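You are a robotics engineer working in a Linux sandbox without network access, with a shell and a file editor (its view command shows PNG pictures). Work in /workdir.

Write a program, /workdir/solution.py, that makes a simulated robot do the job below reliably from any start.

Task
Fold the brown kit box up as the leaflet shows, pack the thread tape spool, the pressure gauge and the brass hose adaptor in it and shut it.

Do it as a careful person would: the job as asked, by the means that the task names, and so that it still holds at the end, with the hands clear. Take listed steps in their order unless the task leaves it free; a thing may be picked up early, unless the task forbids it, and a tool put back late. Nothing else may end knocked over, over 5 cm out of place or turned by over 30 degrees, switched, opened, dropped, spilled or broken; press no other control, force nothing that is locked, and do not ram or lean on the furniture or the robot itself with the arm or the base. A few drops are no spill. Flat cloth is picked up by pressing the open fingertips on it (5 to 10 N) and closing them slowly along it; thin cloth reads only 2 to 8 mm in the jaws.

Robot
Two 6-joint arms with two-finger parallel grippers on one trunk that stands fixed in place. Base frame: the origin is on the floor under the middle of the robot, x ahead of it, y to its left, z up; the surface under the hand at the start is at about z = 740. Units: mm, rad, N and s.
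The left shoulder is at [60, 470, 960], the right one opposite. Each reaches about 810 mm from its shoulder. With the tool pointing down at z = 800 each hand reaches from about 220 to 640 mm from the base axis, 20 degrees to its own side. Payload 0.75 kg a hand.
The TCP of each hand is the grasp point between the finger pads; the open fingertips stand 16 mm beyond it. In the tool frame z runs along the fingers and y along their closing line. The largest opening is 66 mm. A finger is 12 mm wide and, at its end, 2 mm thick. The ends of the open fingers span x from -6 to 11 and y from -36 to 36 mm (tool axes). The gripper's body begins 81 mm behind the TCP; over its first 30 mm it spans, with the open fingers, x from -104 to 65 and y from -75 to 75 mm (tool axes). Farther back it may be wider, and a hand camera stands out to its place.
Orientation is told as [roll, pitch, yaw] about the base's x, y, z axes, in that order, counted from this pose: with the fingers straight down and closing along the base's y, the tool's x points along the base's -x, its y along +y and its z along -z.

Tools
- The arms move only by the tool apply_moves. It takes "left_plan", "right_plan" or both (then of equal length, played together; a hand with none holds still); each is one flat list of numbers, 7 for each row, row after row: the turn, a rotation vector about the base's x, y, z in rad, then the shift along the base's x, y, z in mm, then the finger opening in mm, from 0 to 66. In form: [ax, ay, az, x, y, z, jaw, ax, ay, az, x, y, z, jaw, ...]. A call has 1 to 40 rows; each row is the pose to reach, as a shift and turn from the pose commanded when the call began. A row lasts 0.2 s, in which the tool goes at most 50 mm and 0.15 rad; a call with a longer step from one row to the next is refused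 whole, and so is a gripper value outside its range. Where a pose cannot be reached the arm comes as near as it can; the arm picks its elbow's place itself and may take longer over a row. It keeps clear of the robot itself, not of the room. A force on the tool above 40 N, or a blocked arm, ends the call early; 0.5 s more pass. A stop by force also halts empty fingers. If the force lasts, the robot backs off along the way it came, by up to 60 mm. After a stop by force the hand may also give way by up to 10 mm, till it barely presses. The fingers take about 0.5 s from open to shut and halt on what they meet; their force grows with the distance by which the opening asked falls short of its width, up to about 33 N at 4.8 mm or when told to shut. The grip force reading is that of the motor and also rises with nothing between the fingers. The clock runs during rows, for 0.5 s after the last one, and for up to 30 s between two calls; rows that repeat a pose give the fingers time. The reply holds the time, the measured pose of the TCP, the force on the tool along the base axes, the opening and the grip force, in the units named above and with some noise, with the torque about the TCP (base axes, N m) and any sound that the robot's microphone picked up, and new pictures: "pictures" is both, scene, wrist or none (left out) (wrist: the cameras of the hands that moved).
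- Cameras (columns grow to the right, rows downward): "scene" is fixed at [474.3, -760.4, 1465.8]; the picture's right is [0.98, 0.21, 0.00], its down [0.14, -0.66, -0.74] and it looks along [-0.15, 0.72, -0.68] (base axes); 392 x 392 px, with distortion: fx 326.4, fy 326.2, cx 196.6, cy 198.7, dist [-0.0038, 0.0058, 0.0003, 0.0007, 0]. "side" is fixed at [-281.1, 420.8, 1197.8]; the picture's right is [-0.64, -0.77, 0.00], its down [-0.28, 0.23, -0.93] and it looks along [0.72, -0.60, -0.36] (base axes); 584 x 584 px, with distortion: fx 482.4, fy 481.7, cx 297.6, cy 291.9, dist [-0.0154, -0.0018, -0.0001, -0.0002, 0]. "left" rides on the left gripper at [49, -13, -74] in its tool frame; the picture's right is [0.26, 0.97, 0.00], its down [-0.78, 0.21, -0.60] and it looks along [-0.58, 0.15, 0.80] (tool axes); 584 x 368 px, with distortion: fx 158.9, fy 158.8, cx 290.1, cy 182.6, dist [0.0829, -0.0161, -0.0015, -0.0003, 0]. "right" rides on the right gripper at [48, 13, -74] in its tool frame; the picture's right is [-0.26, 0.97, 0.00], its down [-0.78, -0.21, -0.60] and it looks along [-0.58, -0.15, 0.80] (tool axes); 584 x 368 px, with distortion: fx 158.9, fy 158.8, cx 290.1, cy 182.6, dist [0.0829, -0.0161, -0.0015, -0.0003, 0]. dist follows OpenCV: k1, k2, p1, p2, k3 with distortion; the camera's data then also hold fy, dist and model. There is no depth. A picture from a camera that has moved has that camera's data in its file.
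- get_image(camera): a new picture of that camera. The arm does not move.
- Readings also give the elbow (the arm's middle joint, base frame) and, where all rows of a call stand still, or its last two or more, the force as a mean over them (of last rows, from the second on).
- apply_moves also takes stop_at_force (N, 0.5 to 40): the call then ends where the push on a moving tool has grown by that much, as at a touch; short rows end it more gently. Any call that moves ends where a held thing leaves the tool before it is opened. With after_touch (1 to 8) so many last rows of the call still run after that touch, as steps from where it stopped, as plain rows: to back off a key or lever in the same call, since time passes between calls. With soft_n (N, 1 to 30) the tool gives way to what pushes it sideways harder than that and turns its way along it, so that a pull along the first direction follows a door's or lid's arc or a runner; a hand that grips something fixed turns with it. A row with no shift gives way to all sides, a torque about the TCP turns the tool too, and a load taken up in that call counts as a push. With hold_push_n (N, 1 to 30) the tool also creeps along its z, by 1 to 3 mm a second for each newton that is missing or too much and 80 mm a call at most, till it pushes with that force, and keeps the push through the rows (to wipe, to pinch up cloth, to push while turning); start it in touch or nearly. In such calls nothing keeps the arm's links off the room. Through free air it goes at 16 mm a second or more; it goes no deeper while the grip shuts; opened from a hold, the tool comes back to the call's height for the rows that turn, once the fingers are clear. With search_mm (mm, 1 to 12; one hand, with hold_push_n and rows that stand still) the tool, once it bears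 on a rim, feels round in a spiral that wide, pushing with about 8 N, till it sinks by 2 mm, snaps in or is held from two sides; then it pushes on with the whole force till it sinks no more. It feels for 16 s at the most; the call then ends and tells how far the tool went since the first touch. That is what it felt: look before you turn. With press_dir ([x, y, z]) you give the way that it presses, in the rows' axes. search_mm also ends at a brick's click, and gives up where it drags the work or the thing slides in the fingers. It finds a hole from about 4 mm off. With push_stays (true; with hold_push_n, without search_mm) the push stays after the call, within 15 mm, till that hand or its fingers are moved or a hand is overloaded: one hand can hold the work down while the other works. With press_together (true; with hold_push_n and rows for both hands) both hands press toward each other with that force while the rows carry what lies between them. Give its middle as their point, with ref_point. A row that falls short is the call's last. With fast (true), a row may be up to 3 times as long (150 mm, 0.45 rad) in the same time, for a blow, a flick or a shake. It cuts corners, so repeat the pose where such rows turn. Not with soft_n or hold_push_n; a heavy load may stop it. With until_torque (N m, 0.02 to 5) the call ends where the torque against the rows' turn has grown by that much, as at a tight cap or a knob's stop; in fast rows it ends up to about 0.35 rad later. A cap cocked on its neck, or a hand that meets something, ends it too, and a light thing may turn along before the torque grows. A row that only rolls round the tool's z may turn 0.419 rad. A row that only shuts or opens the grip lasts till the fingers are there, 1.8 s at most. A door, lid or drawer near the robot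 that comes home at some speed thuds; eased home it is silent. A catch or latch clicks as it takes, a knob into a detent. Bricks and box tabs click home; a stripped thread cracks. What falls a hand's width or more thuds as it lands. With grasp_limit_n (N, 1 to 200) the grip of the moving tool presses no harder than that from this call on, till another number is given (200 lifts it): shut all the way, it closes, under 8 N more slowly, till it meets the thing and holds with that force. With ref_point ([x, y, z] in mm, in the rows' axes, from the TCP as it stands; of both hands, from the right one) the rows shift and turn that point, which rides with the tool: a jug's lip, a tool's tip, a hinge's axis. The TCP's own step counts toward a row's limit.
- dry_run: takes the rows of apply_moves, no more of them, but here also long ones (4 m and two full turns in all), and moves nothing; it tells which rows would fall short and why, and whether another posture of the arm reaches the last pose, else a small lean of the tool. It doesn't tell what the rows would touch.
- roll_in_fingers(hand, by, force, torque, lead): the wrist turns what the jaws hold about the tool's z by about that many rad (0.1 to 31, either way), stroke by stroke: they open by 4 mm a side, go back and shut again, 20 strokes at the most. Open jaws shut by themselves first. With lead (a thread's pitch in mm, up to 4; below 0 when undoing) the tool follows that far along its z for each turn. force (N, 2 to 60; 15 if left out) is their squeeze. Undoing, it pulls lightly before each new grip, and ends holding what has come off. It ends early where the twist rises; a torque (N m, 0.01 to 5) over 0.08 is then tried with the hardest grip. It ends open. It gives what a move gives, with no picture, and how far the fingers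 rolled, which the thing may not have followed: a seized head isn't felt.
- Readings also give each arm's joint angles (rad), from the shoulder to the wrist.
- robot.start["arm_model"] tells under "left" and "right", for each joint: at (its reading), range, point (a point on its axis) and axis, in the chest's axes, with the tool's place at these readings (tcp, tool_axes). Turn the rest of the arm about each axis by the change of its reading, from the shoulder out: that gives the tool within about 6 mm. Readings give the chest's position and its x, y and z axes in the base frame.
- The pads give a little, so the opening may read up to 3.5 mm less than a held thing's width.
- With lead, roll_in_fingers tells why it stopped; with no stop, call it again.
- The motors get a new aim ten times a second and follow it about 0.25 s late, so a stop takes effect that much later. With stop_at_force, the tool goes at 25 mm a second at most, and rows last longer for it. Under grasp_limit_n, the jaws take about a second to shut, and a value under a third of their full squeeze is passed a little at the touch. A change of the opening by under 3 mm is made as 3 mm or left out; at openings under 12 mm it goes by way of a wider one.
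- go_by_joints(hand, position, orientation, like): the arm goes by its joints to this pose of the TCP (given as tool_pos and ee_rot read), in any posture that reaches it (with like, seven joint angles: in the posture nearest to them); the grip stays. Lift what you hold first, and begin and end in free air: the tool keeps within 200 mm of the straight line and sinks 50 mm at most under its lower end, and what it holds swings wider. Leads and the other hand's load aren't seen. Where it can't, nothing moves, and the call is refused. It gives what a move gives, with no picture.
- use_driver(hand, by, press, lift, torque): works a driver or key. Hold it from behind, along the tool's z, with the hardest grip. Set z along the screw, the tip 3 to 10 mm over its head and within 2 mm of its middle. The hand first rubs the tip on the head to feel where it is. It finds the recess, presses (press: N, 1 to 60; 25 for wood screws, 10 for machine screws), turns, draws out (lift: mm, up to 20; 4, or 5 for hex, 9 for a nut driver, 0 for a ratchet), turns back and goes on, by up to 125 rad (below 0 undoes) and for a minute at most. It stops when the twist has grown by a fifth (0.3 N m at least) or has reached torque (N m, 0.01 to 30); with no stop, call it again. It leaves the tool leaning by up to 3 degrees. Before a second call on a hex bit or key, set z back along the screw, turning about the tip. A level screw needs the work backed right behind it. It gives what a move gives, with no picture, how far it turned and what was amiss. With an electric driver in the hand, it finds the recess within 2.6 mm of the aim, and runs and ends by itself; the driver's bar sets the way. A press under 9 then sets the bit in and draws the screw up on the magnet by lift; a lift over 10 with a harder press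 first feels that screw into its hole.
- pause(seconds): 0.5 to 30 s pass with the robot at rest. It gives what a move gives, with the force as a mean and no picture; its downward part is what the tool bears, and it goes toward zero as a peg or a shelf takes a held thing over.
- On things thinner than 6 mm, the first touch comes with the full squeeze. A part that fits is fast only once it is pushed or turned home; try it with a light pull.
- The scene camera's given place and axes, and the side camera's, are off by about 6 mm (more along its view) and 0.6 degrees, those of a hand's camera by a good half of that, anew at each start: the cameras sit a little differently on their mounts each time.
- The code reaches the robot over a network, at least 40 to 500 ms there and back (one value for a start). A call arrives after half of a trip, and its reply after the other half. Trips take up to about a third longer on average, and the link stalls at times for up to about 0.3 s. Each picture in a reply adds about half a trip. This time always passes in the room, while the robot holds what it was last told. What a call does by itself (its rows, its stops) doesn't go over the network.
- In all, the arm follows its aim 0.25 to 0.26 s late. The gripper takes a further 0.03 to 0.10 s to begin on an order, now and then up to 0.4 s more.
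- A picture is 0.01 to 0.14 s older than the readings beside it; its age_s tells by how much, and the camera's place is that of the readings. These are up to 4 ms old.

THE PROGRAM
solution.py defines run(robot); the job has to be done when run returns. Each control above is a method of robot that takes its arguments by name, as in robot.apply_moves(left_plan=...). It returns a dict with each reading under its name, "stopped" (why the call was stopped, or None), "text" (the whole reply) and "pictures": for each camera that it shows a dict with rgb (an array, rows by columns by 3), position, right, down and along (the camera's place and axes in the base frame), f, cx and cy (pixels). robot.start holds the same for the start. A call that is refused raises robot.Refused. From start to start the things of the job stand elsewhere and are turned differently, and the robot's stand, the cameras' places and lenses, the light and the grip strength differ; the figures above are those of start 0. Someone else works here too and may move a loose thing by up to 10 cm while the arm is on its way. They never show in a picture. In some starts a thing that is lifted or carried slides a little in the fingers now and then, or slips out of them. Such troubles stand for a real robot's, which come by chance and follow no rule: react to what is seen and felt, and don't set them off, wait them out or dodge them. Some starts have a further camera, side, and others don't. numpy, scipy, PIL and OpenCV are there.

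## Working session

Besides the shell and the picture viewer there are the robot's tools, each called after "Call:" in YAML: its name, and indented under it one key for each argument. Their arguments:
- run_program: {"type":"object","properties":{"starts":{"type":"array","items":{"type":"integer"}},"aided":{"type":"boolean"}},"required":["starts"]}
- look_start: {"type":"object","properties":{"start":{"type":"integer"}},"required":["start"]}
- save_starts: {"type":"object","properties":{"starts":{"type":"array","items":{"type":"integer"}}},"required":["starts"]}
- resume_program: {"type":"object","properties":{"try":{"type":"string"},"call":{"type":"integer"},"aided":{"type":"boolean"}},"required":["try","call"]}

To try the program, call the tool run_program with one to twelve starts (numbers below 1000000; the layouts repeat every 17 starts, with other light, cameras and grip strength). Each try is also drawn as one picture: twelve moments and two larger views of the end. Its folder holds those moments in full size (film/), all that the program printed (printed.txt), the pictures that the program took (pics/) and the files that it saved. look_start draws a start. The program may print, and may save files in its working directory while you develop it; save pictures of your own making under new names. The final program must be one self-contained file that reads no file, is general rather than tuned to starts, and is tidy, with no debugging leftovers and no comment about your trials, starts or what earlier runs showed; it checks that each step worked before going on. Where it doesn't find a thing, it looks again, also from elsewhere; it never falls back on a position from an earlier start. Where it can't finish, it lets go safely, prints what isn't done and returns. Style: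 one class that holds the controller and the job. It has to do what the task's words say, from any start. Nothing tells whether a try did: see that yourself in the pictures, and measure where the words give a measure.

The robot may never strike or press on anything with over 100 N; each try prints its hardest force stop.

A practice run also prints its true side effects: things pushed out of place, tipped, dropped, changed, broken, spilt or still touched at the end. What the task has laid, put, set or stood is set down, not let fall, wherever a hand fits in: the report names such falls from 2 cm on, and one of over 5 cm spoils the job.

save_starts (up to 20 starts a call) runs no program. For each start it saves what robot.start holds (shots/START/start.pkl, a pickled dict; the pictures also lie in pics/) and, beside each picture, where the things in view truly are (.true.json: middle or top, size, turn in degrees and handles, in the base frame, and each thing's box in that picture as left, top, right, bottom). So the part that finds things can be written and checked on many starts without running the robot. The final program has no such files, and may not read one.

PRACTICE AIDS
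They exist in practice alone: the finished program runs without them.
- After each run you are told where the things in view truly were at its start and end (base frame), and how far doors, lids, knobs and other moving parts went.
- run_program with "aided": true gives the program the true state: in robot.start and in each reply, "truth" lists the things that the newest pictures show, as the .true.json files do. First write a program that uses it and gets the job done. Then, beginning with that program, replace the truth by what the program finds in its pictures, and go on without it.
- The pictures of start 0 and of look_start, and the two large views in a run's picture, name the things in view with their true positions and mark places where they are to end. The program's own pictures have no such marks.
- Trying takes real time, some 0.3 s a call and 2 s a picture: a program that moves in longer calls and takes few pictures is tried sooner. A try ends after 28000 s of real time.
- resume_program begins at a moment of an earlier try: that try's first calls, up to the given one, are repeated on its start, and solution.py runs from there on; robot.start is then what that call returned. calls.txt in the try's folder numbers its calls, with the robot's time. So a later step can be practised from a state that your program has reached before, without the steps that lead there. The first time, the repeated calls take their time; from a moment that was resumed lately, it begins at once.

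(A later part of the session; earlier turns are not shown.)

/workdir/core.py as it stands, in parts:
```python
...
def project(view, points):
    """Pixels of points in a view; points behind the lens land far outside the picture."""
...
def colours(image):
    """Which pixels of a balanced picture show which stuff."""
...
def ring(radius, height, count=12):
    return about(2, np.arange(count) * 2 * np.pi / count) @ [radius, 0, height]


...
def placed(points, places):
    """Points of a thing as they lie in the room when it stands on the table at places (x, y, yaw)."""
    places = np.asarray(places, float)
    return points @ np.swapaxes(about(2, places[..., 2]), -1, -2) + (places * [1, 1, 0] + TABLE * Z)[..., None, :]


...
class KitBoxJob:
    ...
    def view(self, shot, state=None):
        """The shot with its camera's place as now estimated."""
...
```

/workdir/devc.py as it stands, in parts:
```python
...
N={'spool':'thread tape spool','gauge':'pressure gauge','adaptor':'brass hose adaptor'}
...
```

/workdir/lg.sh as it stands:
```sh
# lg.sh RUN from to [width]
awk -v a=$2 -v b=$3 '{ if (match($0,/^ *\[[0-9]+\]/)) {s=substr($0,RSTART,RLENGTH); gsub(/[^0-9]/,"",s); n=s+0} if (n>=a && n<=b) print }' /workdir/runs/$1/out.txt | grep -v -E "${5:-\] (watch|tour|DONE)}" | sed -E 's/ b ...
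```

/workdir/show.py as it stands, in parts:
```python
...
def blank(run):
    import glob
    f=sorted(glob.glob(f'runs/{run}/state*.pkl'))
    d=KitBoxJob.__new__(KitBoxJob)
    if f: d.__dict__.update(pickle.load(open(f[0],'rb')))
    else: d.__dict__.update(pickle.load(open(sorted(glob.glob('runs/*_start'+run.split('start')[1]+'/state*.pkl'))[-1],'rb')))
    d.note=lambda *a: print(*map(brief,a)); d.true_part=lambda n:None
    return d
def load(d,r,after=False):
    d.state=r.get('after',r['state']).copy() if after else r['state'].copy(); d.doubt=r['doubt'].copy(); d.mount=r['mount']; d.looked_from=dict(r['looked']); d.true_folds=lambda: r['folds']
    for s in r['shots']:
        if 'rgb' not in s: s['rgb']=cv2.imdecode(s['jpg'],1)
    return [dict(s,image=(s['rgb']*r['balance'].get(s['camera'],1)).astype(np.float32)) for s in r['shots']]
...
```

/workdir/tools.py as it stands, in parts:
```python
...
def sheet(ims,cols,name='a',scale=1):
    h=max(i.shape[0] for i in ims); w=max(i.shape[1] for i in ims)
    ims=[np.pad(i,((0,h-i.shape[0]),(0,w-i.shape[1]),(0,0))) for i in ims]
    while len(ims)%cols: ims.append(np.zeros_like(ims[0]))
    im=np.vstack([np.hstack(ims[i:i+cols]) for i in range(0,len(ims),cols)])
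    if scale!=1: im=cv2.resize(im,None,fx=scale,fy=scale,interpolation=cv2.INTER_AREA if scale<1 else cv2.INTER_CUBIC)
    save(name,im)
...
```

```bash
cd /workdir; tail -n 30 runs/064_start17/out.txt | cut -c1-200; echo ======; sh lg.sh 064_start26 190 345 230
```

```text
[31] part adaptor (309.3 -280.9 0.0) 1.7 2 (312.0 -283.0 1.0)
[33] part spool (400.7 -330.2 0.0) 1.6 2 (402.0 -331.0 -4.5)
[35] part gauge (648.9 128.0 nan) 0.8 2 (628.0 -266.0 -2.2)
While trying to get at the gauge: there is no place for the gauge.
[40] watch 165.5 -0.0 (0.0 -0.0 0.0)
[42] part adaptor (309.3 -280.9 0.0) 1.7 2 (312.0 -283.0 1.0)
[44] part spool (401.3 -330.2 0.0) 1.6 2 (402.0 -331.0 -4.5)
[46] part gauge (648.7 128.7 nan) 0.8 2 (628.0 -266.0 -2.2)
While trying to get at the gauge: there is no place for the gauge.
[51] watch 167.0 0.5 (-0.1 0.1 -0.0)
[53] part adaptor (309.6 -280.2 0.0) 1.7 2 (312.0 -283.0 1.0)
[55] part spool (401.3 -330.0 0.0) 1.6 2 (402.0 -331.0 -4.5)
[57] part gauge (648.4 128.9 nan) 0.8 2 (628.0 -266.0 -2.2)
While trying to get at the gauge: there is no place for the gauge.
[62] watch 165.5 0.5 (-0.0 0.0 -0.0)
[64] part adaptor (309.8 -279.8 0.0) 1.7 2 (312.0 -283.0 1.0)
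[66] part spool (401.1 -330.0 0.0) 1.6 2 (402.0 -331.0 -4.5)
[68] part gauge (648.7 128.7 nan) 0.8 2 (628.0 -266.0 -2.2)
While trying to get at the gauge: there is no place for the gauge.
[73] watch 167.0 0.5 (0.0 -0.0 0.0)
[75] part adaptor (309.3 -280.4 0.0) 1.7 2 (312.0 -283.0 1.0)
[77] part spool (401.1 -330.0 0.0) 1.6 2 (402.0 -331.0 -4.5)
[79] part gauge (649.6 128.2 nan) 0.8 2 (628.0 -266.0 -2.2)
While trying to get at the gauge: there is no place for the gauge.
[84] watch 165.0 -0.0 (-0.0 0.1 -0.0)
[86] part adaptor (310.0 -279.8 0.0) 1.7 2 (312.0 -283.0 1.0)
[88] part spool (401.1 -330.0 0.0) 1.6 2 (402.0 -331.0 -4.5)
[90] part gauge (648.9 128.9 nan) 0.8 2 (628.0 -266.0 -2.2)
While trying to get at the gauge: there is no place for the gauge.
The job is not finished: I could not get at the gauge, nor what comes after that. Done: find the things, get at the adaptor, get at the spool.
======
[192] pinched r tip (0 -60.9 24.7) miss (0 3.1 3.7) F (6.6 8.2 -1.5) jaw 16.1 (-3.8 2.6 -0.8) {front:[88.7 50] top:[84.2 48] inner:[81.3 48]}
[195] state {front:50 top:58 inner:45} (2100 1893 1866) {front:51.6 top:57.4 inner:44.2}
[196] state {front:50 top:58 inner:45} (3986 3582 3506) {front:51.6 top:57.4 inner:44.2}
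[196] AGAIN lock the front wall
[196] team 2.1 right [5 1597]
[199] search 1.6 1.6 (0 0 0)
[204] front up r tip (-5.2 -40.5 58.5) miss (0.1 1.6 1.9) F (-6.5 -10.9 3.8) jaw 66 (-5.6 -0.1 -1.4) {top:[57.3 54.6] inner:[44.2 46.7]}
[206] rolled r tip (-3.6 -50.8 25.2) miss (-3.6 -2.9 -6.2) F (-3.5 -4.6 3.4) jaw 42.6 (-5.6 -0.1 -1.4) {front:[82.1 50] top:[67.2 48] inner:[59.5 20]}
[210] alone r tip (-3.5 -50.3 25.1) miss (-3.5 -2.4 -6.3) F (-2.9 -3.3 2.2) jaw 42.8 (-5.6 -1.1 -1.4) {}
[212] straight r tip (-1.7 -51.2 21.2) miss (-1.7 -0.1 -1.6) F (-6.3 -5.9 3.2) jaw 32.7 (-6.6 -2.1 -1.4) {front:[86.2 50] top:[72 48] inner:[70.1 20]}
[215] pinched r tip (-0.6 -60.7 23.3) miss (-0.6 3.3 2.3) F (6.1 7.6 -2.9) jaw 13.3 (-6.6 -0.1 -1.4) {front:[89 50] top:[76.1 48] inner:[94.1 48]}
[217] eased r tip (-1.4 -61.8 19.9) miss (-0.8 -1.2 -3.4) F (-4.1 -4.1 8.6) jaw 13.1 (-6.6 0.9 -1.4) {top:[73.6 48] inner:[97.3 48]}
[219] eased r tip (-0.9 -62.7 19.3) miss (0.5 -0.9 -0.6) F (-1.1 -0.3 25.1) jaw 11.5 (-6.6 0.9 -1.4) {inner:[102 48]}
[221] pushed r tip (-1.2 -62.7 18.7) miss (-0.3 -0 2.4) F (4.1 4.8 27.2) jaw 11.7 (-6.6 0.9 -1.4) {}
[223] pushed r tip (-3.1 -64.1 8.4) miss (-1.8 -1.4 -7.4) F (2.7 4.2 17.7) jaw 13.1 (-5.6 2.9 -1.4) {}
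[225] pushed r tip (-6 -68.2 -1.7) miss (-3 -4 -7.1) F (4.5 4.9 20.1) jaw 14.3 (-2.6 7.9 -1.4) {top:[71 48]}
[228] state {front:89 top:80 inner:99} (0 -1257 -1496) {front:89.8 top:69.8 inner:108.3}
[229] state {front:89 top:80 inner:99} (0 -2658 -3380) {front:89.8 top:69.8 inner:108.3}
== state 229 lock the front wall t 571.3 cpu 40
[229] team 6.7 left [28 533]
[229] place (384.7 -23 -0) [4.8 [(415.7 -23 0.2)]] 26
[229] shift right (384.7 -23 -0) (415.7 -23 0.2)
[234] team 3.8 left [30 1697]
[241] at edge l tip (-4.9 266.7 3.5) miss (-0 -1.6 0.4) F (-2.1 15.4 7) jaw 32 (-2.6 -0.2 -0.5) {inner:[107 99]}
[243] lifted l tip (-4.4 257 30.9) miss (0.5 1.7 1.8) F (-3.9 14.7 2.1) jaw 31.5 (-2.6 -0.2 -0.5) {flap:[41 0]}
[244] measure flap 12 29.8 29.8 16.1
[244] rest l tip (-4.1 301.3 48.7) miss (1 -1.2 0.4) F (4.3 -3.6 -3.4) jaw 29.9 (-2 -0.3 -0.3) {top:[70 79.3] inner:[106.4 99] flap:[16.1 16.4] front ear-:[89.6 80.5]}
[247] pressed l tip (-6.6 224.4 36.1) miss (-1.7 -5.3 2.7) F (-4.7 8.7 3.3) jaw 30.4 (-2 -0.3 -0.3) {flap:[93.7 57]}
[247] angle 93.4
[248] angle 104.6
[249] angle 108
[250] dwelt l tip (-6.6 216.4 35) miss (-1.7 -4.6 1.9) F (-4.6 8.8 3.6) jaw 30.4 (-2 -0.3 -0.3) {flap:[108.1 57]}
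[255] measure flap 55 37.5 37.5 57
[255] inspected flap l tip (26.3 218.4 205.1) miss (-1.5 -0.2 0.7) F (-0.5 0.5 -4.5) jaw 0 (0.5 -2.1 0.2) {top:[70.1 79.6] flap:[57 54.7] front ear-:[89.6 80.6]}
== state 255 fold the flap t 638.2 cpu 47
[255] team 1.5 left [7 4553]
[262] at edge l tip (103.9 186 0.9) miss (-1.4 1.1 0.1) F (15.2 1.1 1.1) jaw 31.5 (-1.4 0.4 -0.3) {inner:[63.6 99]}
[264] lifted l tip (95.6 186.2 27.3) miss (3.2 1.2 0.3) F (15.8 -4.7 -1.5) jaw 31.3 (-1.4 0.4 -0.3) {wing+:[38 -0]}
[265] measure wing+ 12 21.3 21.3 14.3
[265] rest l tip (138.6 185.5 45.6) miss (-0.4 0.4 -0.6) F (-8.7 5.8 1.1) jaw 29.9 (-0.3 0.7 -0.4) {top:[70.1 77.8] inner:[63.6 99] wing+:[14.3 16] front ear-:[88.5 80.6]}
[268] pressed l tip (33.6 193.4 18.3) miss (-1.8 -1.6 -3) F (-3.7 2.7 3.1) jaw 30.1 (-0.3 0.7 -0.4) {wing+:[163.8 96]}
[269] angle 161.4
[271] dwelt l tip (33.8 193.4 18.2) miss (-1.7 -1.5 -3.1) F (-2.9 1.8 4.6) jaw 29.9 (-0.3 0.7 -0.4) {}
[276] measure wing+ 95 19.9 14.9 98.3
[276] inspected wing+ l tip (-18.5 219.6 197) miss (0.6 2.4 1.5) F (4.1 -6.9 0) jaw 0 (-0.9 -0.2 -0.3) {top:[54.5 77.8] inner:[63.5 99] wing+:[98.3 96.9] front ear-:[88.5 80.6]}
== state 276 fold the wing+ t 695.8 cpu 49
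[276] team inf None [None None]
[276] place (417.1 -25.2 0.2) [5.7 [(541.1 -56.2 0.8)]] 26
[276] shift right (417.1 -25.2 0.2) (541.1 -56.2 0.8)
[280] team 4 right [2 3054]
[283] search 1.5 1.5 (0 0 0)
[288] search 1.2 1.2 (0 0 0)
[291] at edge r tip (-104 192.7 1.2) miss (1.5 -1.4 -1.8) F (-17.2 -0.9 1.7) jaw 31.1 (-2.5 -0.5 -0.3) {front:[51.5 86.4]}
[293] lifted r tip (-100.1 192.5 18.3) miss (-7.5 -1.6 -10.9) F (-15.7 -1.6 -0.6) jaw 31.7 (-3.5 -0.5 -0.3) {wing-:[24.6 -0]}
[294] measure wing- 12 15.5 15.5 7.3
[294] rest r tip (-139.3 195.5 46.9) miss (-0.2 -0.9 -1.4) F (9.5 0.9 -4.6) jaw 29.9 (-2.6 -1.7 0) {front:[51.5 86.4] top:[54.5 77.8] inner:[63.4 98.9] front ear-:[88.6 80.7] wing-:[7.3 10.8]}
[297] pressed r tip (-39.2 200 13.3) miss (-2.7 -4.1 -10) F (0.8 0.2 1.8) jaw 29.9 (-2.6 -0.7 0) {wing-:[9.6 96]}
[298] angle 174.9
[300] dwelt r tip (-40.8 200.6 10.7) miss (-4.2 -3.5 -12.6) F (-0.3 -0.9 2.9) jaw 29.7 (-2.6 -0.7 0) {}
[305] measure wing- 65 22.8 3 9.5
[305] inspected wing- l tip (51.9 165.8 190.3) miss (-0.3 0.4 0.2) F (-3.7 13.6 -2) jaw 0 (-4.2 2.7 0.5) {front:[51.5 86.4] top:[54.5 77.8] inner:[63.4 98.9] front ear-:[88.6 80.7] wing-:[9.5 66]}
[305] AGAIN fold the wing-
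[305] team 4 right [2 3054]
[305] place (541.8 -54.3 0.8) [3.7 []] 251
[311] search 1 1.1 (0 -1.6 0)
[314] pressed r tip (-38.1 199.6 13.5) miss (-3.7 -4.7 -8.7) F (-5.1 -0.2 4) jaw 29.9 (-3.2 -0.3 0.1) {}
[315] angle 172.8
[317] dwelt r tip (-37.7 200.5 12.8) miss (-3.4 -3.8 -9.4) F (-2.7 -0.6 3.1) jaw 29.9 (-3.2 -0.3 0.1) {}
[322] measure wing- 65 21.8 2.5 9.5
[322] inspected wing- l tip (50.3 165.4 191.3) miss (-1.1 -0.5 1.5) F (-3.6 12.6 -2) jaw 0 (-4.2 3.5 0.6) {front:[51.5 86.4] top:[54.5 77.8] inner:[63.4 98.9] front ear-:[88.6 80.8] wing-:[9.5 66.9]}
[322] AGAIN fold the wing-
[322] team 3.9 right [2 3054]
[322] place (541.8 -53.5 0.8) [3.6 []] 251
[325] search 1.3 1.4 (0 -3.1 -0)
[330] search 1.1 1.1 (0 0 0)
[333] pressed r tip (-36.6 200.5 11.9) miss (-4.5 -3.9 -9.1) F (-8.2 -0.4 2.8) jaw 29.9 (-3.6 -0.1 0.1) {}
[334] angle 175.9
[336] dwelt r tip (-35.6 200.6 11.9) miss (-3.5 -3.7 -9.1) F (-5.3 -0.2 2.4) jaw 29.9 (-3.6 -0.1 0.1) {}
[341] measure wing- 65 21.3 2 9.5
[342] measure wing- 75 23.8 0.2 9.5
[343] measure wing- 25 24.2 0.5 9.5
While trying to fold the wing-: the wing- cannot be made out.
```

```bash
cd /workdir; cat t11.py; for r in 062 064; do for f in runs/${r}_start*; do echo "--- ${f##*/}"; grep -E "\] (pinched|eased|pushed|state \{front)|click|lock the front" $f/out.txt | grep -v "back:" | awk '/fold the flap/{exit} {print}' | sed -E 's/ box \([^)]*\) \([^)]*\)//; s/ miss \([^)]*\)//; s/ F \([^)]*\)//; s/\.0\b//g; s/ [lr] tip//; s/ +\[[0-9]+\] ! heard.*/CLICK/; s/^\[[0-9]+\] //; s/:\[([-0-9.]+) [-0-9.]+\]/:\1/g; s/ \{\}//; s/state \{[^}]*\} \(([^)]*)\).*/S(\1)/; s/== state.*/DONE/; s/AGAIN.*/|/; s/ front ear[+-]:[0-9.]+//g; s/ (side|back ear)[+-]:[0-9.]+//g; s/\(([-0-9.]+) ([-0-9.]+) ([-0-9.]+)\) jaw/z\3 j/; s/front:/f/; s/top:/t/; s/inner:/i/'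 | tr '\n' ';' | sed -E 's/.*\|;(.*)/\1/' | cut -c1-520; echo; done; done
```

```text
import re,sys,glob
for f in sorted(glob.glob(f'runs/{sys.argv[1]}_start*/out.txt')):
    st={}; out=''; on=False
    for l in open(f):
        for k,v in re.findall(r'[{ ](front|top|inner):\[([-\d.]+)',l): st[k]=float(v)
        if 'front up' in l: on=True; out+='\n   '
        if 'lock the front' in l and l.startswith('=='): break
        m=re.match(r'\[\d+\] (rolled|straight|pinched|eased|pushed|inspected front) . tip \((\S+) (\S+) (\S+)\).*jaw ([\d.]+)',l)
        if m and on: out+=f" {m[1][:4]} z{float(m[4]):.0f} j{float(m[5]):.0f} {st.get('top',0):.0f}/{st.get('inner',0):.0f};"
        if 'click' in l: out+=' CLICK'
    print(f.split('/')[1],out)
--- 062_start20
pinched z21.3 j 8.5 {f89.7 t77.6 i102.8};CLICK;pushed z18 j 8.7 {t81 i99.5};DONE lock the front wall;DONE;pinched z19.2 j 2;

--- 062_start21
pinched z21.7 j 8.2 {f89.9 i108.7};CLICK;pushed z10.8 j 8.8 {t80.1 i100.4};DONE lock the front wall;DONE;pinched z19.6 j 1.8;

--- 062_start22
pinched z22.2 j 11.5 {f89.4 t71.4 i102.9};eased z18.9 j 8.1 {i110.2};CLICK;pushed z11.7 j 8.9 {t80.9 i99.6};DONE lock the front wall;DONE;pinched z19.3 j 1.9;

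--- 062_start24

--- 062_start27
pinched z31.3 j 0 {f60 t20.4 i1.8};pushed z-0.9 j 0 {f36.1 t17.4};pushed z-1.5 j 0;pushed z-1.6 j 0;While trying to lock the front wall: the box has moved.;pinched z17.2 j 0;pushed z1 j 0 {f35.6};pushed z-0.2 j 0 {f38.6};pushed z-0.1 j 0;While trying to lock the front wall: the box has moved.;While trying to lock the front wall: the box has moved.;pinched z32.9 j 2.1 {f86.9 t10.1 i-2.9};pushed z28.9 j 2.3;pushed z27.1 j 2.5;pushed z24.1 j 3.2 {f83.7 t13.7};While trying to lock the front wall: the box has moved.;Whi

--- 062_start28
pinched z18.9 j 8.3 {f89.9 i107.8};CLICK;pushed z6.7 j 8.7 {t82 i98.5};DONE lock the front wall;DONE;pinched z19.2 j 1.8;

--- 062_start29
eased z18.6 j 8.2 {t70.2 i109.9};CLICK;pushed z5.5 j 8.6 {t83 i97.5};DONE lock the front wall;DONE;pinched z21.1 j 2;

--- 062_start32
pinched z21.9 j 11.6 {f90 t70.9 i109.2};eased z19.5 j 8.2;CLICK;pushed z17.9 j 8.6 {t80.8 i99.7};DONE lock the front wall;DONE;pinched z19.6 j 1.8;

--- 064_start17

--- 064_start18
pinched z22.7 j 8.4 {f89.9 t71 i109.1};CLICK;pushed z17.3 j 8.6 {t80.5 i100};S(0 -1807 -2066);S(0 -3113 -3839);DONE lock the front wall;DONE;pinched z21 j 1.9;

--- 064_start19
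pinched z21.4 j 12.9 {f89.2 t73.9 i98};eased z18.2 j 12.3 {t71.8 i101.6};eased z17.6 j 11.8;pushed z11.2 j 12.3;pushed z-0.4 j 12.6 {i105.5};pushed z-0.8 j 12.6;S(0 -2182 -2678);S(0 -3757 -4645);DONE lock the front wall;DONE;pinched z19.7 j 2;

--- 064_start23
pinched z19.6 j 13.8 {f89.1 t74.9 i96.2};eased z17.8 j 8.5 {t72.1 i108.1};CLICK;pushed z15.3 j 8.7 {t80.4 i100.1};S(0 -1620 -1919);S(0 -2767 -3312);DONE lock the front wall;DONE;pinched z18 j 1.9;

--- 064_start25
pinched z21.4 j 13 {f89.2 t74 i97.8};eased z19.2 j 12.8;eased z17.3 j 8.2 {t70.6 i109.5};CLICK;pushed z15.2 j 8.6 {t81.3 i99.2};S(0 -1980 -2230);S(0 -4135 -4893);DONE lock the front wall;DONE;pinched z21.4 j 1.9;

--- 064_start26
pinched z23.3 j 13.3 {f89 t76.1 i94.1};eased z19.9 j 13.1 {t73.6 i97.3};eased z19.3 j 11.5 {i102};pushed z18.7 j 11.7;pushed z8.4 j 13.1;pushed z-1.7 j 14.3 {t71};S(0 -1257 -1496);S(0 -2658 -3380);DONE lock the front wall;DONE;

--- 064_start30
pinched z22 j 11.2 {f89.5 t71 i103.8};eased z18.4 j 8.3 {i107.4};CLICK;pushed z16.9 j 8.6 {t81.4 i99};S(0 -2067 -2290);S(0 -3612 -4287);DONE lock the front wall;DONE;pinched z18.9 j 1.8;

--- 064_start31
pinched z19.2 j 8.3 {f90 t71 i109.2};CLICK;pushed z12.4 j 8.7 {t80.8 i99.7};S(0 -1866 -2112);S(0 -3298 -4024);DONE lock the front wall;DONE;pinched z20.4 j 2;

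--- 064_start33
pinched z22.5 j 8.4 {f90 t70.7 i109.4};CLICK;pushed z14.3 j 8.7 {t80 i100.4};S(0 -1893 -2267);S(0 -3851 -4699);DONE lock the front wall;DONE;pinched z19.8 j 2;
```

```bash
cd /workdir; head -12 runs/064_start17/out.txt | cut -c1-200; echo =====; sh lg.sh 064_start19 195 232 200; echo ...; sh lg.sh 064_start19 385 530 170 '\] (watch|tour|DONE|carry|team|search)'
```

```text
[6] tour (1.0 0.0) (442.0 67.4 2.8)
[14] tour (720.5 4.5) (437.2 66.5 2.8)
[14] tour (334.5 444.0) (393.3 -34.6 5.9)
[14] tour (720.5 4.5) (437.2 66.5 2.8)
[14] part adaptor (311.6 -278.2 0.0) 5.6 10 (312.0 -283.0 1.0)
[14] part spool (401.1 -329.6 0.0) 6.7 10 (402.0 -331.0 -4.5)
[14] part gauge (629.3 184.4 nan) 4.0 10 (628.0 -266.0 -2.2)
[14] DONE find the things
== state 14 find the things t 42.5 cpu 7
[14] DONE get at the adaptor
== state 14 get at the adaptor t 42.5 cpu 7
[14] DONE get at the spool
=====
[195] put r tip (128.6 -362.7 0) miss (0.5 1.8 -1.9) F (0.9 0.5 3.7) jaw 52.6 (1.7 5.2 0.7) {inner:[42.7 50]}
[197] part spool (404 -398.9 0) 0.9 1 (400 -407 -1.1)
[197] team 2.4 right [5 1597]
[203] front up r tip (-3.9 -40 57.8) miss (0.9 2.1 1.1) F (-4.6 -11.3 5.2) jaw 66.1 (0.5 5.1 0.5) {front:[90.5 90]}
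[205] rolled r tip (-2 -48.8 26.4) miss (-2 -1 -5) F (-3 -5.4 3.9) jaw 43.4 (0.5 5.1 0.5) {front:[81.8 50] top:[67.6 48] inner:[58.4 20]}
[209] alone r tip (-2 -48.7 25.9) miss (-2 -0.8 -5.5) F (-2.4 -4.7 3.7) jaw 43.4 (0.5 6.1 0.5) {}
[211] straight r tip (-0.3 -53 19.4) miss (-0.3 -1.9 -3.4) F (-3.6 -7.6 3.3) jaw 32.5 (-0.5 8.1 -0.5) {front:[86.7 50] top:[76.1 48] inner:[68.1 20]}
[214] pinched r tip (0.4 -62.9 21.4) miss (0.4 1.1 0.4) F (2.5 6.7 -1.5) jaw 12.9 (-0.5 10.1 -0.5) {front:[89.2 50] top:[73.9 48] inner:[98 48]}
[216] eased r tip (0.5 -64.9 18.2) miss (0.1 -2 -3.2) F (0.1 -0.9 8.2) jaw 12.3 (-0.5 11.1 0.5) {top:[71.8 48] inner:[101.6 48]}
[218] eased r tip (0.5 -65.2 17.6) miss (-0.1 -0.3 -0.5) F (1.6 3.9 24.1) jaw 11.8 (-0.5 11.1 0.5) {}
[220] pushed r tip (-0.2 -65 11.2) miss (-0.7 0.2 -3.4) F (-0.7 3.1 20.5) jaw 12.3 (-0.5 11.1 0.5) {}
[222] pushed r tip (-2.4 -67.5 -0.4) miss (-2.1 -2.5 -8.6) F (3 5.6 15.6) jaw 12.6 (0.5 14.1 0.5) {inner:[105.5 48]}
[224] pushed r tip (-2.2 -67.3 -0.8) miss (0.1 0.1 2.6) F (4.6 3.6 32.2) jaw 12.6 (0.5 14.1 0.5) {}
[227] state {front:89 top:80 inner:99} (0 -2182 -2678) {front:89.6 top:70 inner:105.8}
[228] state {front:89 top:80 inner:99} (0 -3757 -4645) {front:89.6 top:70 inner:105.8}
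== state 228 lock the front wall t 680.6 cpu 37
[228] team 5.8 left [34 1628]
[228] place (328 -25.4 -0.1) [5.1 [(421 -56.4 0.1)]] 46
[228] shift right (328 -25.4 -0.1) (421 -56.4 0.1)
[232] search 1.9 1.9 (-1.6 0 0)
...
[387] put r tip (39.9 -8.6 2.4) miss (-2.1 1.4 -3) F (0.6 1.5 2.2) jaw 41.4 (-2.5 -8.7 2.3) {front:[26 86.9] top:[60 76.3] inner:[68.1 99] front ear+:[84.5 83.9] front ea
[389] part gauge (421.1 -94.9 3) 0.8 1 (413 -100 -3.3)
[391] lies gauge (52.5 13.5) [4.9 40.3]
== state 391 pack the gauge t 1134.6 cpu 82
[394] part adaptor (420.4 -45.6 0) 0.2 1 (397 -44 -2.1)
[396] part adaptor (396.1 -34.9 0) 1.1 2 (397 -44 -2.1)
[396] part spool (343.3 -66.3 0) 1 1 (343 -71 -4.7)
[396] part gauge (420.6 -97.4 3) 0.9 1 (413 -100 -3.3)
[397] part adaptor (393.9 -37.6 0) 0.8 1 (397 -44 -2.1)
[398] part adaptor (393 -35.6 0) 0.8 1 (397 -44 -2.1)
[400] gripped r tip (3.6 57.2 3.6) miss (0.2 -0.5 -0.3) F (2 2 5.7) jaw 35.8 (-2.1 -18.2 0.6) {front:[39.5 86.7] top:[54.2 77.1] inner:[59.9 98.6]}
[400] aside adaptor right 1.5 (393 -35.6 0) (480.3 -380.5 745.2)
[404] put r tip (143.7 -267.2 1) miss (-1.3 1.1 -2.8) F (0.2 0.8 5.6) jaw 35.8 (-2.1 -18.2 0.6) {front:[39.6 86.7] top:[54.2 77.1] inner:[59.9 98.6]}
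[406] part adaptor (478.6 -379.2 0) 0.9 1 (480 -388 -2.8)
[410] part adaptor (477.2 -379.4 0) 0.8 1 (480 -388 -2.8)
[411] part adaptor (443 -413.6 0) 0 1 (528 -429 -2.8)
[412] part adaptor (526.6 -419 0) 0.8 1 (528 -429 -2.8)
[413] part adaptor (526.3 -420.1 0) 0.8 1 (528 -429 -2.8)
[414] part adaptor (525.4 -419.2 0) 0.8 1 (528 -429 -2.8)
[416] gripped r tip (195.9 -299 0.2) miss (-0.4 0.8 -0.8) F (3.4 2.6 6.4) jaw 37 (-2.1 -18 0.7) {front:[39.6 86.7] top:[54.2 77.2] inner:[59.9 98.4]}
[420] put r tip (8.1 28.3 4) miss (0.1 -1.7 -1.4) F (1.6 0.4 6.5) jaw 36.7 (-2.1 -17.8 0.7) {front:[39.6 86.6] top:[54.2 77.2] inner:[59.9 98.3]}
[422] part adaptor (398.1 -57.5 0) 0.7 1 (395 -61 -0.9)
[424] lies adaptor (22.3 42.3) [29.3 7.7]
[424] AGAIN check the contents
[427] part adaptor (394.5 -54.7 0) 0.9 1 (395 -61 -0.9)
[427] part spool (330.8 -63.3 0) 1 1 (332 -69 -4.6)
[427] part gauge (421.4 -103.4 2.9) 0.9 1 (414 -106 -3.3)
[428] part spool (334.4 -63.7 0) 0.9 1 (332 -69 -4.6)
[429] part spool (333.5 -63.5 0) 0.8 1 (332 -69 -4.6)
[431] gripped r tip (-53.1 19.2 7) miss (-0.7 -1.2 -0.3) F (-4.4 -6.8 4.3) jaw 52.9 (-2.1 -16.5 0.7) {front:[26.5 86.5] top:[60 77.6] inner:[67.8 98]}
[431] aside spool right 4.9 (333.5 -63.5 0) (419.6 -378.8 748.7)
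[435] put r tip (85 -276.8 4.6) miss (0.1 0.4 -2.7) F (0.9 0.5 4.2) jaw 52.9 (-2.1 -16.5 0.7) {front:[37.9 86.5] top:[55.4 77.6] inner:[61.2 98]}
[437] part spool (420.5 -379.5 0) 0.8 1 (418 -385 0.9)
[441] part spool (420.5 -378.2 0) 0.9 1 (418 -385 0.9)
[442] part spool (421.2 -377.7 0) 0.9 1 (418 -385 0.9)
[444] gripped r tip (85.3 -275.4 0.6) miss (-0.7 0.8 -1.1) F (1.3 0.3 2.3) jaw 52.4 (-2.1 -16.6 0.7) {front:[37.9 86.4] top:[55.4 77.8] inner:[61.2 97.7]}
[450] put r tip (-39.2 -4.5 3.4) miss (-1.2 -1.5 -2) F (0.4 -0.3 5.2) jaw 52.4 (2.8 -9.4 -3.3) {front:[26 86.3] top:[59.8 78.1] inner:[67.8 97.4]}
[452] part spool (339.9 -94.6 0) 0.9 1 (337 -102 -3.9)
[454] lies spool (51.4 22.5) [11.3 31.1]
[454] AGAIN check the contents
[457] part adaptor (386.3 -63.6 0) 1 1 (385 -71 -0.8)
[457] part spool (339.6 -95.1 0) 1 1 (337 -102 -3.9)
[457] part gauge (417.9 -107.1 3.1) 0.9 1 (408 -115 -3.2)
[458] part adaptor (386.1 -66 0) 0.8 1 (385 -71 -0.8)
[459] part adaptor (382.5 -63.6 0) 0.8 1 (385 -71 -0.8)
[461] gripped r tip (9 41.8 8.7) miss (1.1 -0.1 0.4) F (-1.2 -2.9 4.1) jaw 30 (0.9 -15.2 -0.1) {front:[37.9 86.2] top:[55.8 78.6] inner:[61.1 97]}
[461] aside adaptor right 2.8 (382.5 -63.6 0) (499.8 -379.9 749.7)
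[465] put r tip (135.6 -269.3 6.5) miss (-1.1 0.6 -1.8) F (2.1 1.1 7.4) jaw 30 (0.9 -15.2 -0.1) {front:[37.9 86.2] top:[55.8 78.6] inner:[61.1 97]}
[467] part adaptor (496.5 -380.3 0) 0.8 1 (498 -385 -1.4)
[471] part adaptor (496.5 -380.1 0) 0.7 1 (498 -385 -1.4)
[472] part adaptor (500.5 -382.3 0) 0.8 1 (498 -385 -1.4)
[474] gripped r tip (133.9 -272.7 1.3) miss (-3.2 0.4 -2.2) F (-5.9 -0.8 3.2) jaw 35.8 (0.8 -15 -0) {front:[37.9 86.1] top:[55.8 78.7] inner:[61.1 96.8]}
[480] put r tip (7.9 28.3 3.8) miss (-0.1 -1.7 -1.6) F (0.1 -1.5 4.3) jaw 35.8 (0.8 -14.9 0) {front:[37.9 86.1] top:[55.8 78.8] inner:[61.1 96.7]}
[482] part adaptor (382.9 -73.2 0) 0.8 1 (380 -78 -1.6)
[484] lies adaptor (20.1 37.9) [7 6.2]
[484] AGAIN check the contents
[487] part adaptor (380.7 -72 0) 0.7 1 (380 -78 -1.6)
[487] part spool (327 -98.9 0) 1 1 (327 -107 -3.9)
[487] part gauge (415.5 -108.8 3) 0.9 1 (407 -115 -3.2)
== state 487 check the contents t 1356.1 cpu 95
[497] up l tip (-2.9 31.5 106.7) miss (-4 -2.3 0.8) F (-3.5 7 2.3) jaw 0 (1.6 -0.9 0) {front:[32.1 85.9] top:[62.9 79.3] inner:[63.6 96.1] back:[90.5 50] lid:[35.1 12] fr
[499] cradle l tip (-4.3 53.3 50.4) miss (-3.9 1.9 -6.4) F (-5.3 5.6 5.5) jaw 57.4 (1.6 -0.9 0) {front:[28 85.9] lid:[65.3 12] front ear+:[86.4 83.9] front ear-:[86.2 87.
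[501] over flap r tip (-0.2 -110.7 125.1) miss (-0.3 0.2 -0.3) F (-2.5 0.7 -4.6) jaw 0 (1.2 -0.2 0) {front:[38.6 85.9] top:[57.8 79.3] inner:[62.7 96.2]}
[504] in r tip (-0.2 -49.9 54.8) miss (-0.2 3.3 1) F (1.2 -4.2 2.8) jaw 0 (-1.8 3.8 0) {front:[48.1 85.9] lid:[67.6 63.8] flap:[106.1 55.4] front ear+:[94.3 83.9] front e
[506] out r tip (0.5 -99 67.8) miss (0.8 1 1) F (5.1 3.6 -5.3) jaw 0 (-2.8 4.8 0) {front:[37.8 85.9] inner:[65.9 96.2] back:[87.2 91.4] lid:[82.4 63.8] flap:[47.4 55.4] f
[508] 84 l tip (-0.8 47.3 33.9) miss (-0.4 2.3 -4.8) F (-1.2 1.3 10) jaw 58 (-2.8 4.8 0) {front:[30.3 85.9] top:[61 79.3] lid:[89.1 63.8] flap:[25.3 55.4]}
[511] home r tip (0.4 -42.4 52.8) miss (0.4 -0.4 -0.2) F (-4.1 -4.1 7.3) jaw 0 (-2.8 4.8 0) {flap:[1.2 55.4]}
   [512] stopped stopped in row 7 (left hand): the held thing left the tool; the commanded pose is now the measured one [-1.8, 1.8, -0.8] [-1.8, -1.4, 1]
[517] state {back:54 lid:54 flap:55.4} (1713 0 -270) {back:49.9 lid:53.4 flap:22.6}
[520] state {back:54 lid:54 flap:55.4} (4420 366 0) {back:49.9 lid:53.4 flap:22.6}
[522] AGAIN shut the lid
```

```bash
cd /workdir; cat > t29.py <<'E'
from show import *
run=sys.argv[1]; recs=pickle.load(open(f'runs/{run}/fits.pkl','rb')); d=blank(run)
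r=[r for r in recs if r['kind']=='part' and r['n']==int(sys.argv[2]) and r['args'][0]==sys.argv[3]][0]; sh=load(d,r); ims=[]
pts=eval(sys.argv[4])
for s in [sh[i] for i in eval(sys.argv[5])]:
    v=d.view(s); im=np.clip(s['image'],0,255).astype(np.uint8).copy()
    for p in project(v,d.obstacles[::3]): cv2.circle(im,tuple(map(int,p)),1,(0,0,255),-1)
    for q,c in zip(pts,((255,0,255),(0,255,255),(255,255,0))):
        for p in project(v,placed(ring(26,21),(*q,0))): cv2.circle(im,tuple(map(int,p)),1,c,-1)
    ims.append(cv2.resize(im,None,fx=440/im.shape[0],fy=440/im.shape[0]))
tools.sheet(ims,3)
E
python3 t29.py 064_start17 14 gauge "[(629,184),(649,128),(628,-266)]" "[2,3,4,5,7,9]"; sh lg.sh 064_start23 377 440 170 '\] (watch|tour|DONE|carry|search)'; sh lg.sh 064_start30 71 100 170 '\] (watch|tour|DONE|carry|search)'
```

```text
[377] measure back 18 53 53 18.5
[377] inspected back l tip (26.4 237.7 197.3) miss (-1.6 -0.3 0.5) F (3.5 -3 -1.5) jaw 0 (1.8 1.6 -0.3) {back:[18.5 18.4] lid:[-0.1 0.3]}
== state 377 raise the lid t 979.5 cpu 73
[377] team 1 left [2 None]
[377] place (381.8 41.6 0.1) [0.7 []] 0
[377] team inf None [None None]
[377] place (381.8 41.6 0.1) [3.7 [(474.8 -113.4 -1.2)]] 1
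[377] packers {left:9.2 right:11.9}
[377] team 1 left [2 None]
[377] team 1.1 left [0 None]
[377] team 1.1 left [0 None]
[378] part adaptor (608.3 -308.3 0) 0.6 1 (604 -302 -3.6)
[379] part adaptor (606.9 -304.3 0) 0.7 1 (604 -302 -3.6)
[381] gripped r tip (177.1 -372.7 3.4) miss (0.1 0.9 -1.2) F (-1.2 -0.2 4) jaw 35.5 (1.8 1.6 -0.3) {}
[381] aside adaptor right 18.1 (606.9 -304.3 0) (400.8 -100.2 746)
[386] put r tip (-2.2 -141.6 5.1) miss (-1.9 1.5 0.5) F (-1.1 -1.8 8.3) jaw 32.1 (1.8 1.6 -0.3) {}
[388] part adaptor (397.5 -99.1 0) 0.9 1 (394 -98 -3.1)
[390] part adaptor (397.9 -97.8 0) 0.3 1 (394 -98 -3.1)
[392] part adaptor (400.4 -103.1 0) 1.1 2 (394 -98 -3.1)
[393] part adaptor (398.8 -97.6 0) 0.3 1 (394 -98 -3.1)
[395] part adaptor (400.4 -103.4 0) 1 2 (394 -98 -3.1)
[396] part adaptor (401.5 -97.6 0) 0.3 1 (394 -98 -3.1)
[398] part adaptor (400.1 -102.9 0) 1.1 2 (394 -98 -3.1)
[399] part adaptor (320.4 -24.9 0) 0.3 1 (394 -98 -3.1)
[401] part adaptor (397.9 -104.7 0) 1.1 2 (394 -98 -3.1)
[402] part adaptor (401.3 -97.6 0) 0.3 1 (394 -98 -3.1)
[404] part adaptor (405.7 -109.6 0) 1.1 2 (394 -98 -3.1)
While trying to pack the adaptor: the adaptor does not stay in view.
[412] part adaptor (411.7 -129.1 0) 1 2 (394 -98 -3.1)
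[414] part spool (660.7 -380.6 0) 0.9 2 (660 -378 -3)
[416] part gauge (565.4 222.8 -2.4) 1.9 2 (557 220 -2.4)
[416] team 1.1 left [0 None]
[416] team 1.1 left [0 None]
[417] part adaptor (397 -102.5 0) 0.8 1 (394 -98 -3.1)
[418] part adaptor (396.8 -102 0) 0.8 1 (394 -98 -3.1)
[419] part adaptor (396.4 -104.2 0) 0.7 1 (394 -98 -3.1)
[421] gripped r tip (-4.3 -143.2 -0.6) miss (-1.6 0.7 -1.2) F (-2.2 0.7 3.3) jaw 35.5 (1 -0.4 -0.9) {}
[421] aside adaptor right 17.9 (396.4 -104.2 0) (399.8 -99.3 742)
[426] put r tip (1.3 -141.5 -0.8) miss (-0.1 -1.4 -1.3) F (0.2 0.6 5.5) jaw 35.5 (1 -0.4 -0.9) {}
[428] part adaptor (399.1 -98.6 0) 0.7 1 (398 -97 -3.1)
[430] part adaptor (374.9 -21.5 0) 0.2 1 (398 -97 -3.1)
[432] part adaptor (401.8 -97.5 0) 1.1 2 (398 -97 -3.1)
[433] part adaptor (404 -92.6 0) 0.3 1 (398 -97 -3.1)
[435] part adaptor (401.8 -96.2 0) 1.1 2 (398 -97 -3.1)
[436] part adaptor (402.5 -94.4 0) 0.3 1 (398 -97 -3.1)
[438] part adaptor (403.8 -103.3 0) 1 2 (398 -97 -3.1)
[439] part adaptor (400 -93.8 0) 0.4 1 (398 -97 -3.1)
[71] measure side- 100 54.4 36.2 93.1
[71] inspected side- l tip (-44.5 20.8 211.7) miss (-0.9 1.8 1.7) F (0.1 -0.4 -3.5) jaw 0 (-4.2 3.5 0.4) {side-:[93.1 96.7] front ear-:[-35 -26.9] back ear-:[-35 -34.4]}
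== state 71 fold the side- t 189.6 cpu 11
[71] team inf None [None None]
[71] place (415.8 127.5 0.6) [4.5 [(446.8 65.5 1.4)]] 26
[72] part adaptor (283.1 -7.6 0) 0.8 1 (287 -8 -2.5)
[73] part adaptor (280.7 -9.3 0) 0.5 1 (287 -8 -2.5)
[74] part adaptor (282.9 -8.7 0) 0.9 1 (287 -8 -2.5)
[75] part adaptor (280.7 -9.6 0) 0.5 1 (287 -8 -2.5)
[76] part adaptor (282.9 -8.7 0) 0.9 1 (287 -8 -2.5)
[77] part adaptor (280.7 -9.3 0) 0.5 1 (287 -8 -2.5)
[78] part adaptor (282.9 -9.3 0) 0.8 1 (287 -8 -2.5)
[79] part adaptor (280 -9.1 0) 0.4 1 (287 -8 -2.5)
[80] part adaptor (286 -7.8 0) 0.8 1 (287 -8 -2.5)
[81] part adaptor (280.7 -9.3 0) 0.5 1 (287 -8 -2.5)
While trying to fold the side+: the adaptor does not stay in view.
[89] part adaptor (283.3 -9.6 0) 1.7 2 (287 -8 -2.5)
[91] part spool (602.3 -298.3 0) 0.9 2 (604 -303 -0.9)
[93] part gauge (416.3 -77.2 -2.2) 1.8 2 (416 -89 -2.2)
[94] measure side+ 0 37 4.5 0.2
[94] inspected side+ l tip (65.2 -18.1 199.2) miss (0 -1.8 1.1) F (-4 12.6 -3.3) jaw 0 (-2.6 3.5 0.9) {}
[94] team inf None [None None]
[94] place (417.4 127.5 0.6) [5 [(417.4 158.5 1.7)]] 19
[95] part gauge (415.6 -77.4 -2.2) 0.9 1 (416 -89 -2.2)
[96] part gauge (415.8 -77.4 -2.2) 0.9 1 (416 -89 -2.2)
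[98] gripped r tip (-117.7 -166.8 2.3) miss (0.8 0.4 -0.4) F (-2.1 -0.2 4.7) jaw 41.4 (-2.6 3.5 0.9) {}
[98] aside gauge right 4.3 (415.8 -77.4 -2.2) (520 -220 744.1)
```

View /workdir/v/a.png

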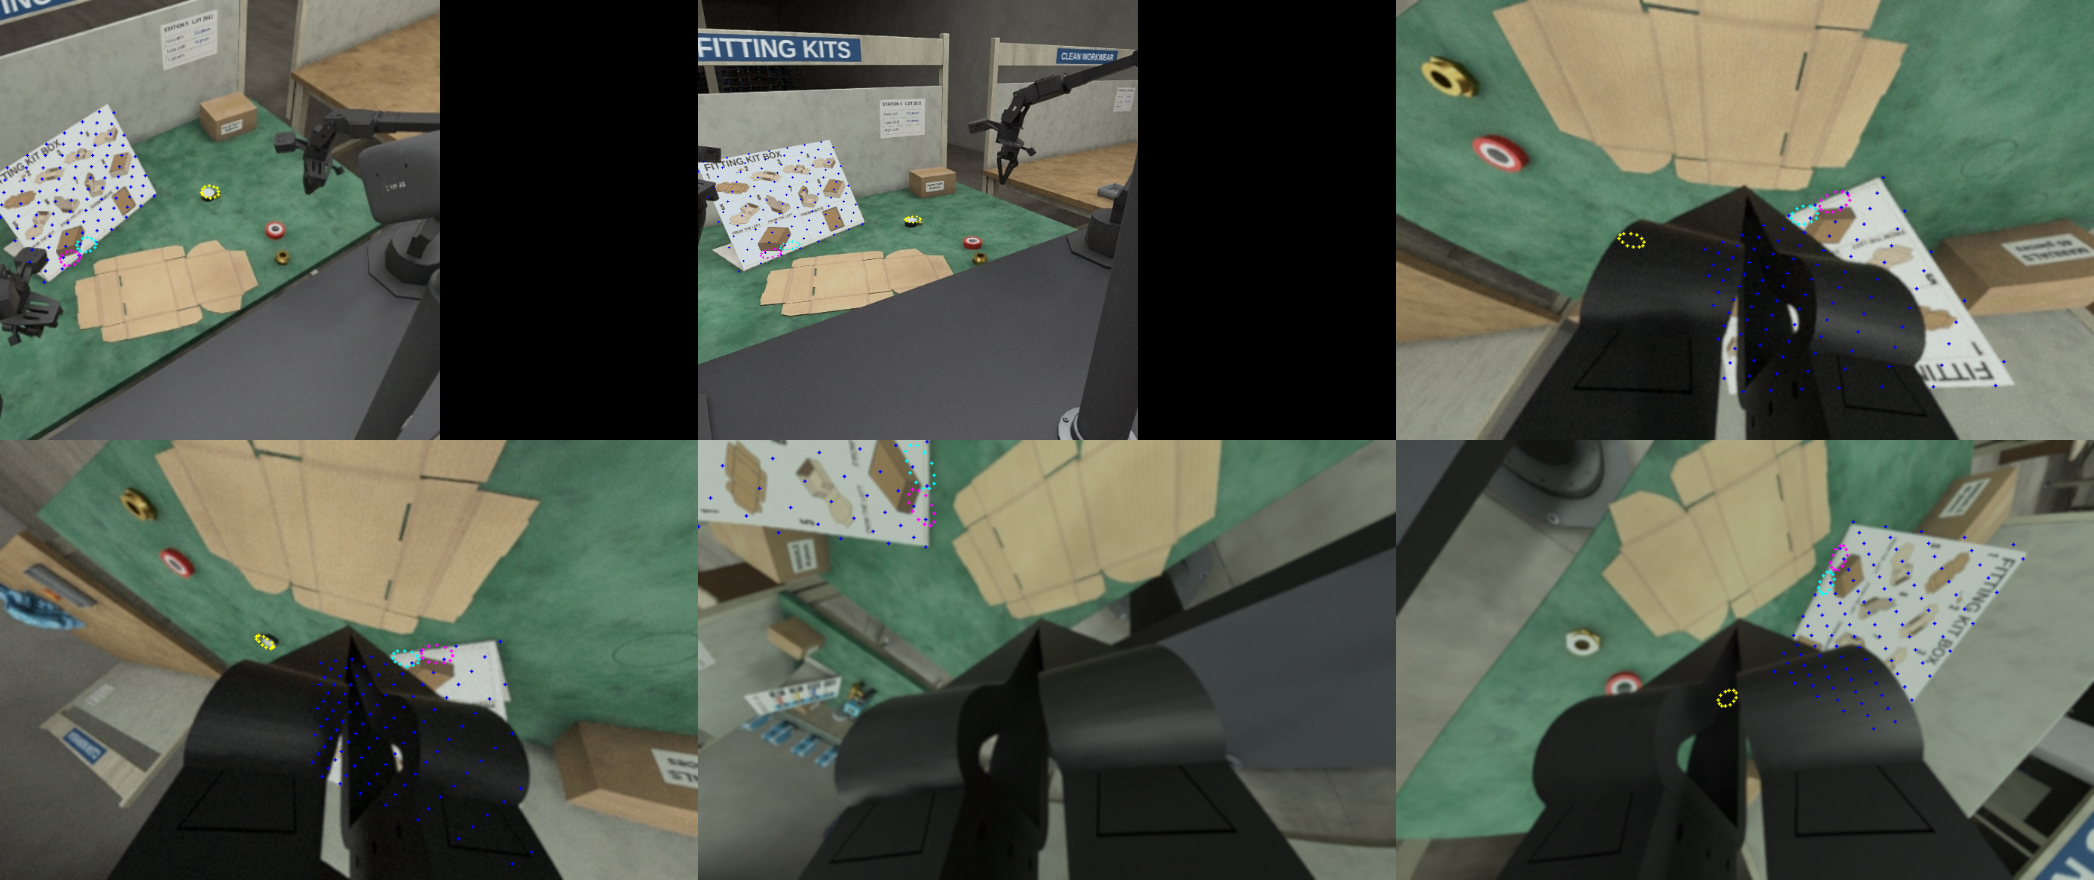

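```bash
cd /workdir; cat > t30.py <<'E'
from show import *
ims=[];ims2=[]
for run,n in eval(sys.argv[1]):
    recs=pickle.load(open(f'runs/{run}/fits.pkl','rb')); d=blank(run)
    r=[r for r in recs if r['kind']=='part' and r['n']==n][0]; s=load(d,r)[0]; v=d.view(s); t=r['true'][N[r['args'][0]]]['centre']
    c=project(v,np.array(t,float)).astype(int); im=np.clip(s['image'],0,255).astype(np.uint8); st=colours(s['image'])
    m=np.zeros_like(im)
    for k,col in (('mat',(0,120,0)),('card',(150,90,40)),('brass',(255,255,0)),('red',(255,0,0)),('white',(255,255,255))): m[st[k]]=col
    cr=lambda a: cv2.resize(cv2.getRectSubPix(a,(110,110),(float(c[0]),float(c[1]))),None,fx=3,fy=3,interpolation=cv2.INTER_NEAREST)
    ims.append(cr(im)); ims2.append(cr(m))
tools.sheet(ims+ims2,len(ims))
E
python3 t30.py "[('064_start23',390),('064_start23',430),('064_start23',439),('064_start23',378),('064_start30',73),('064_start30',72)]"; cp v/a.png v/b.png; python3 show.py 064_start26 "[294,305]" 2 1.6
```

```text
(no output)
```

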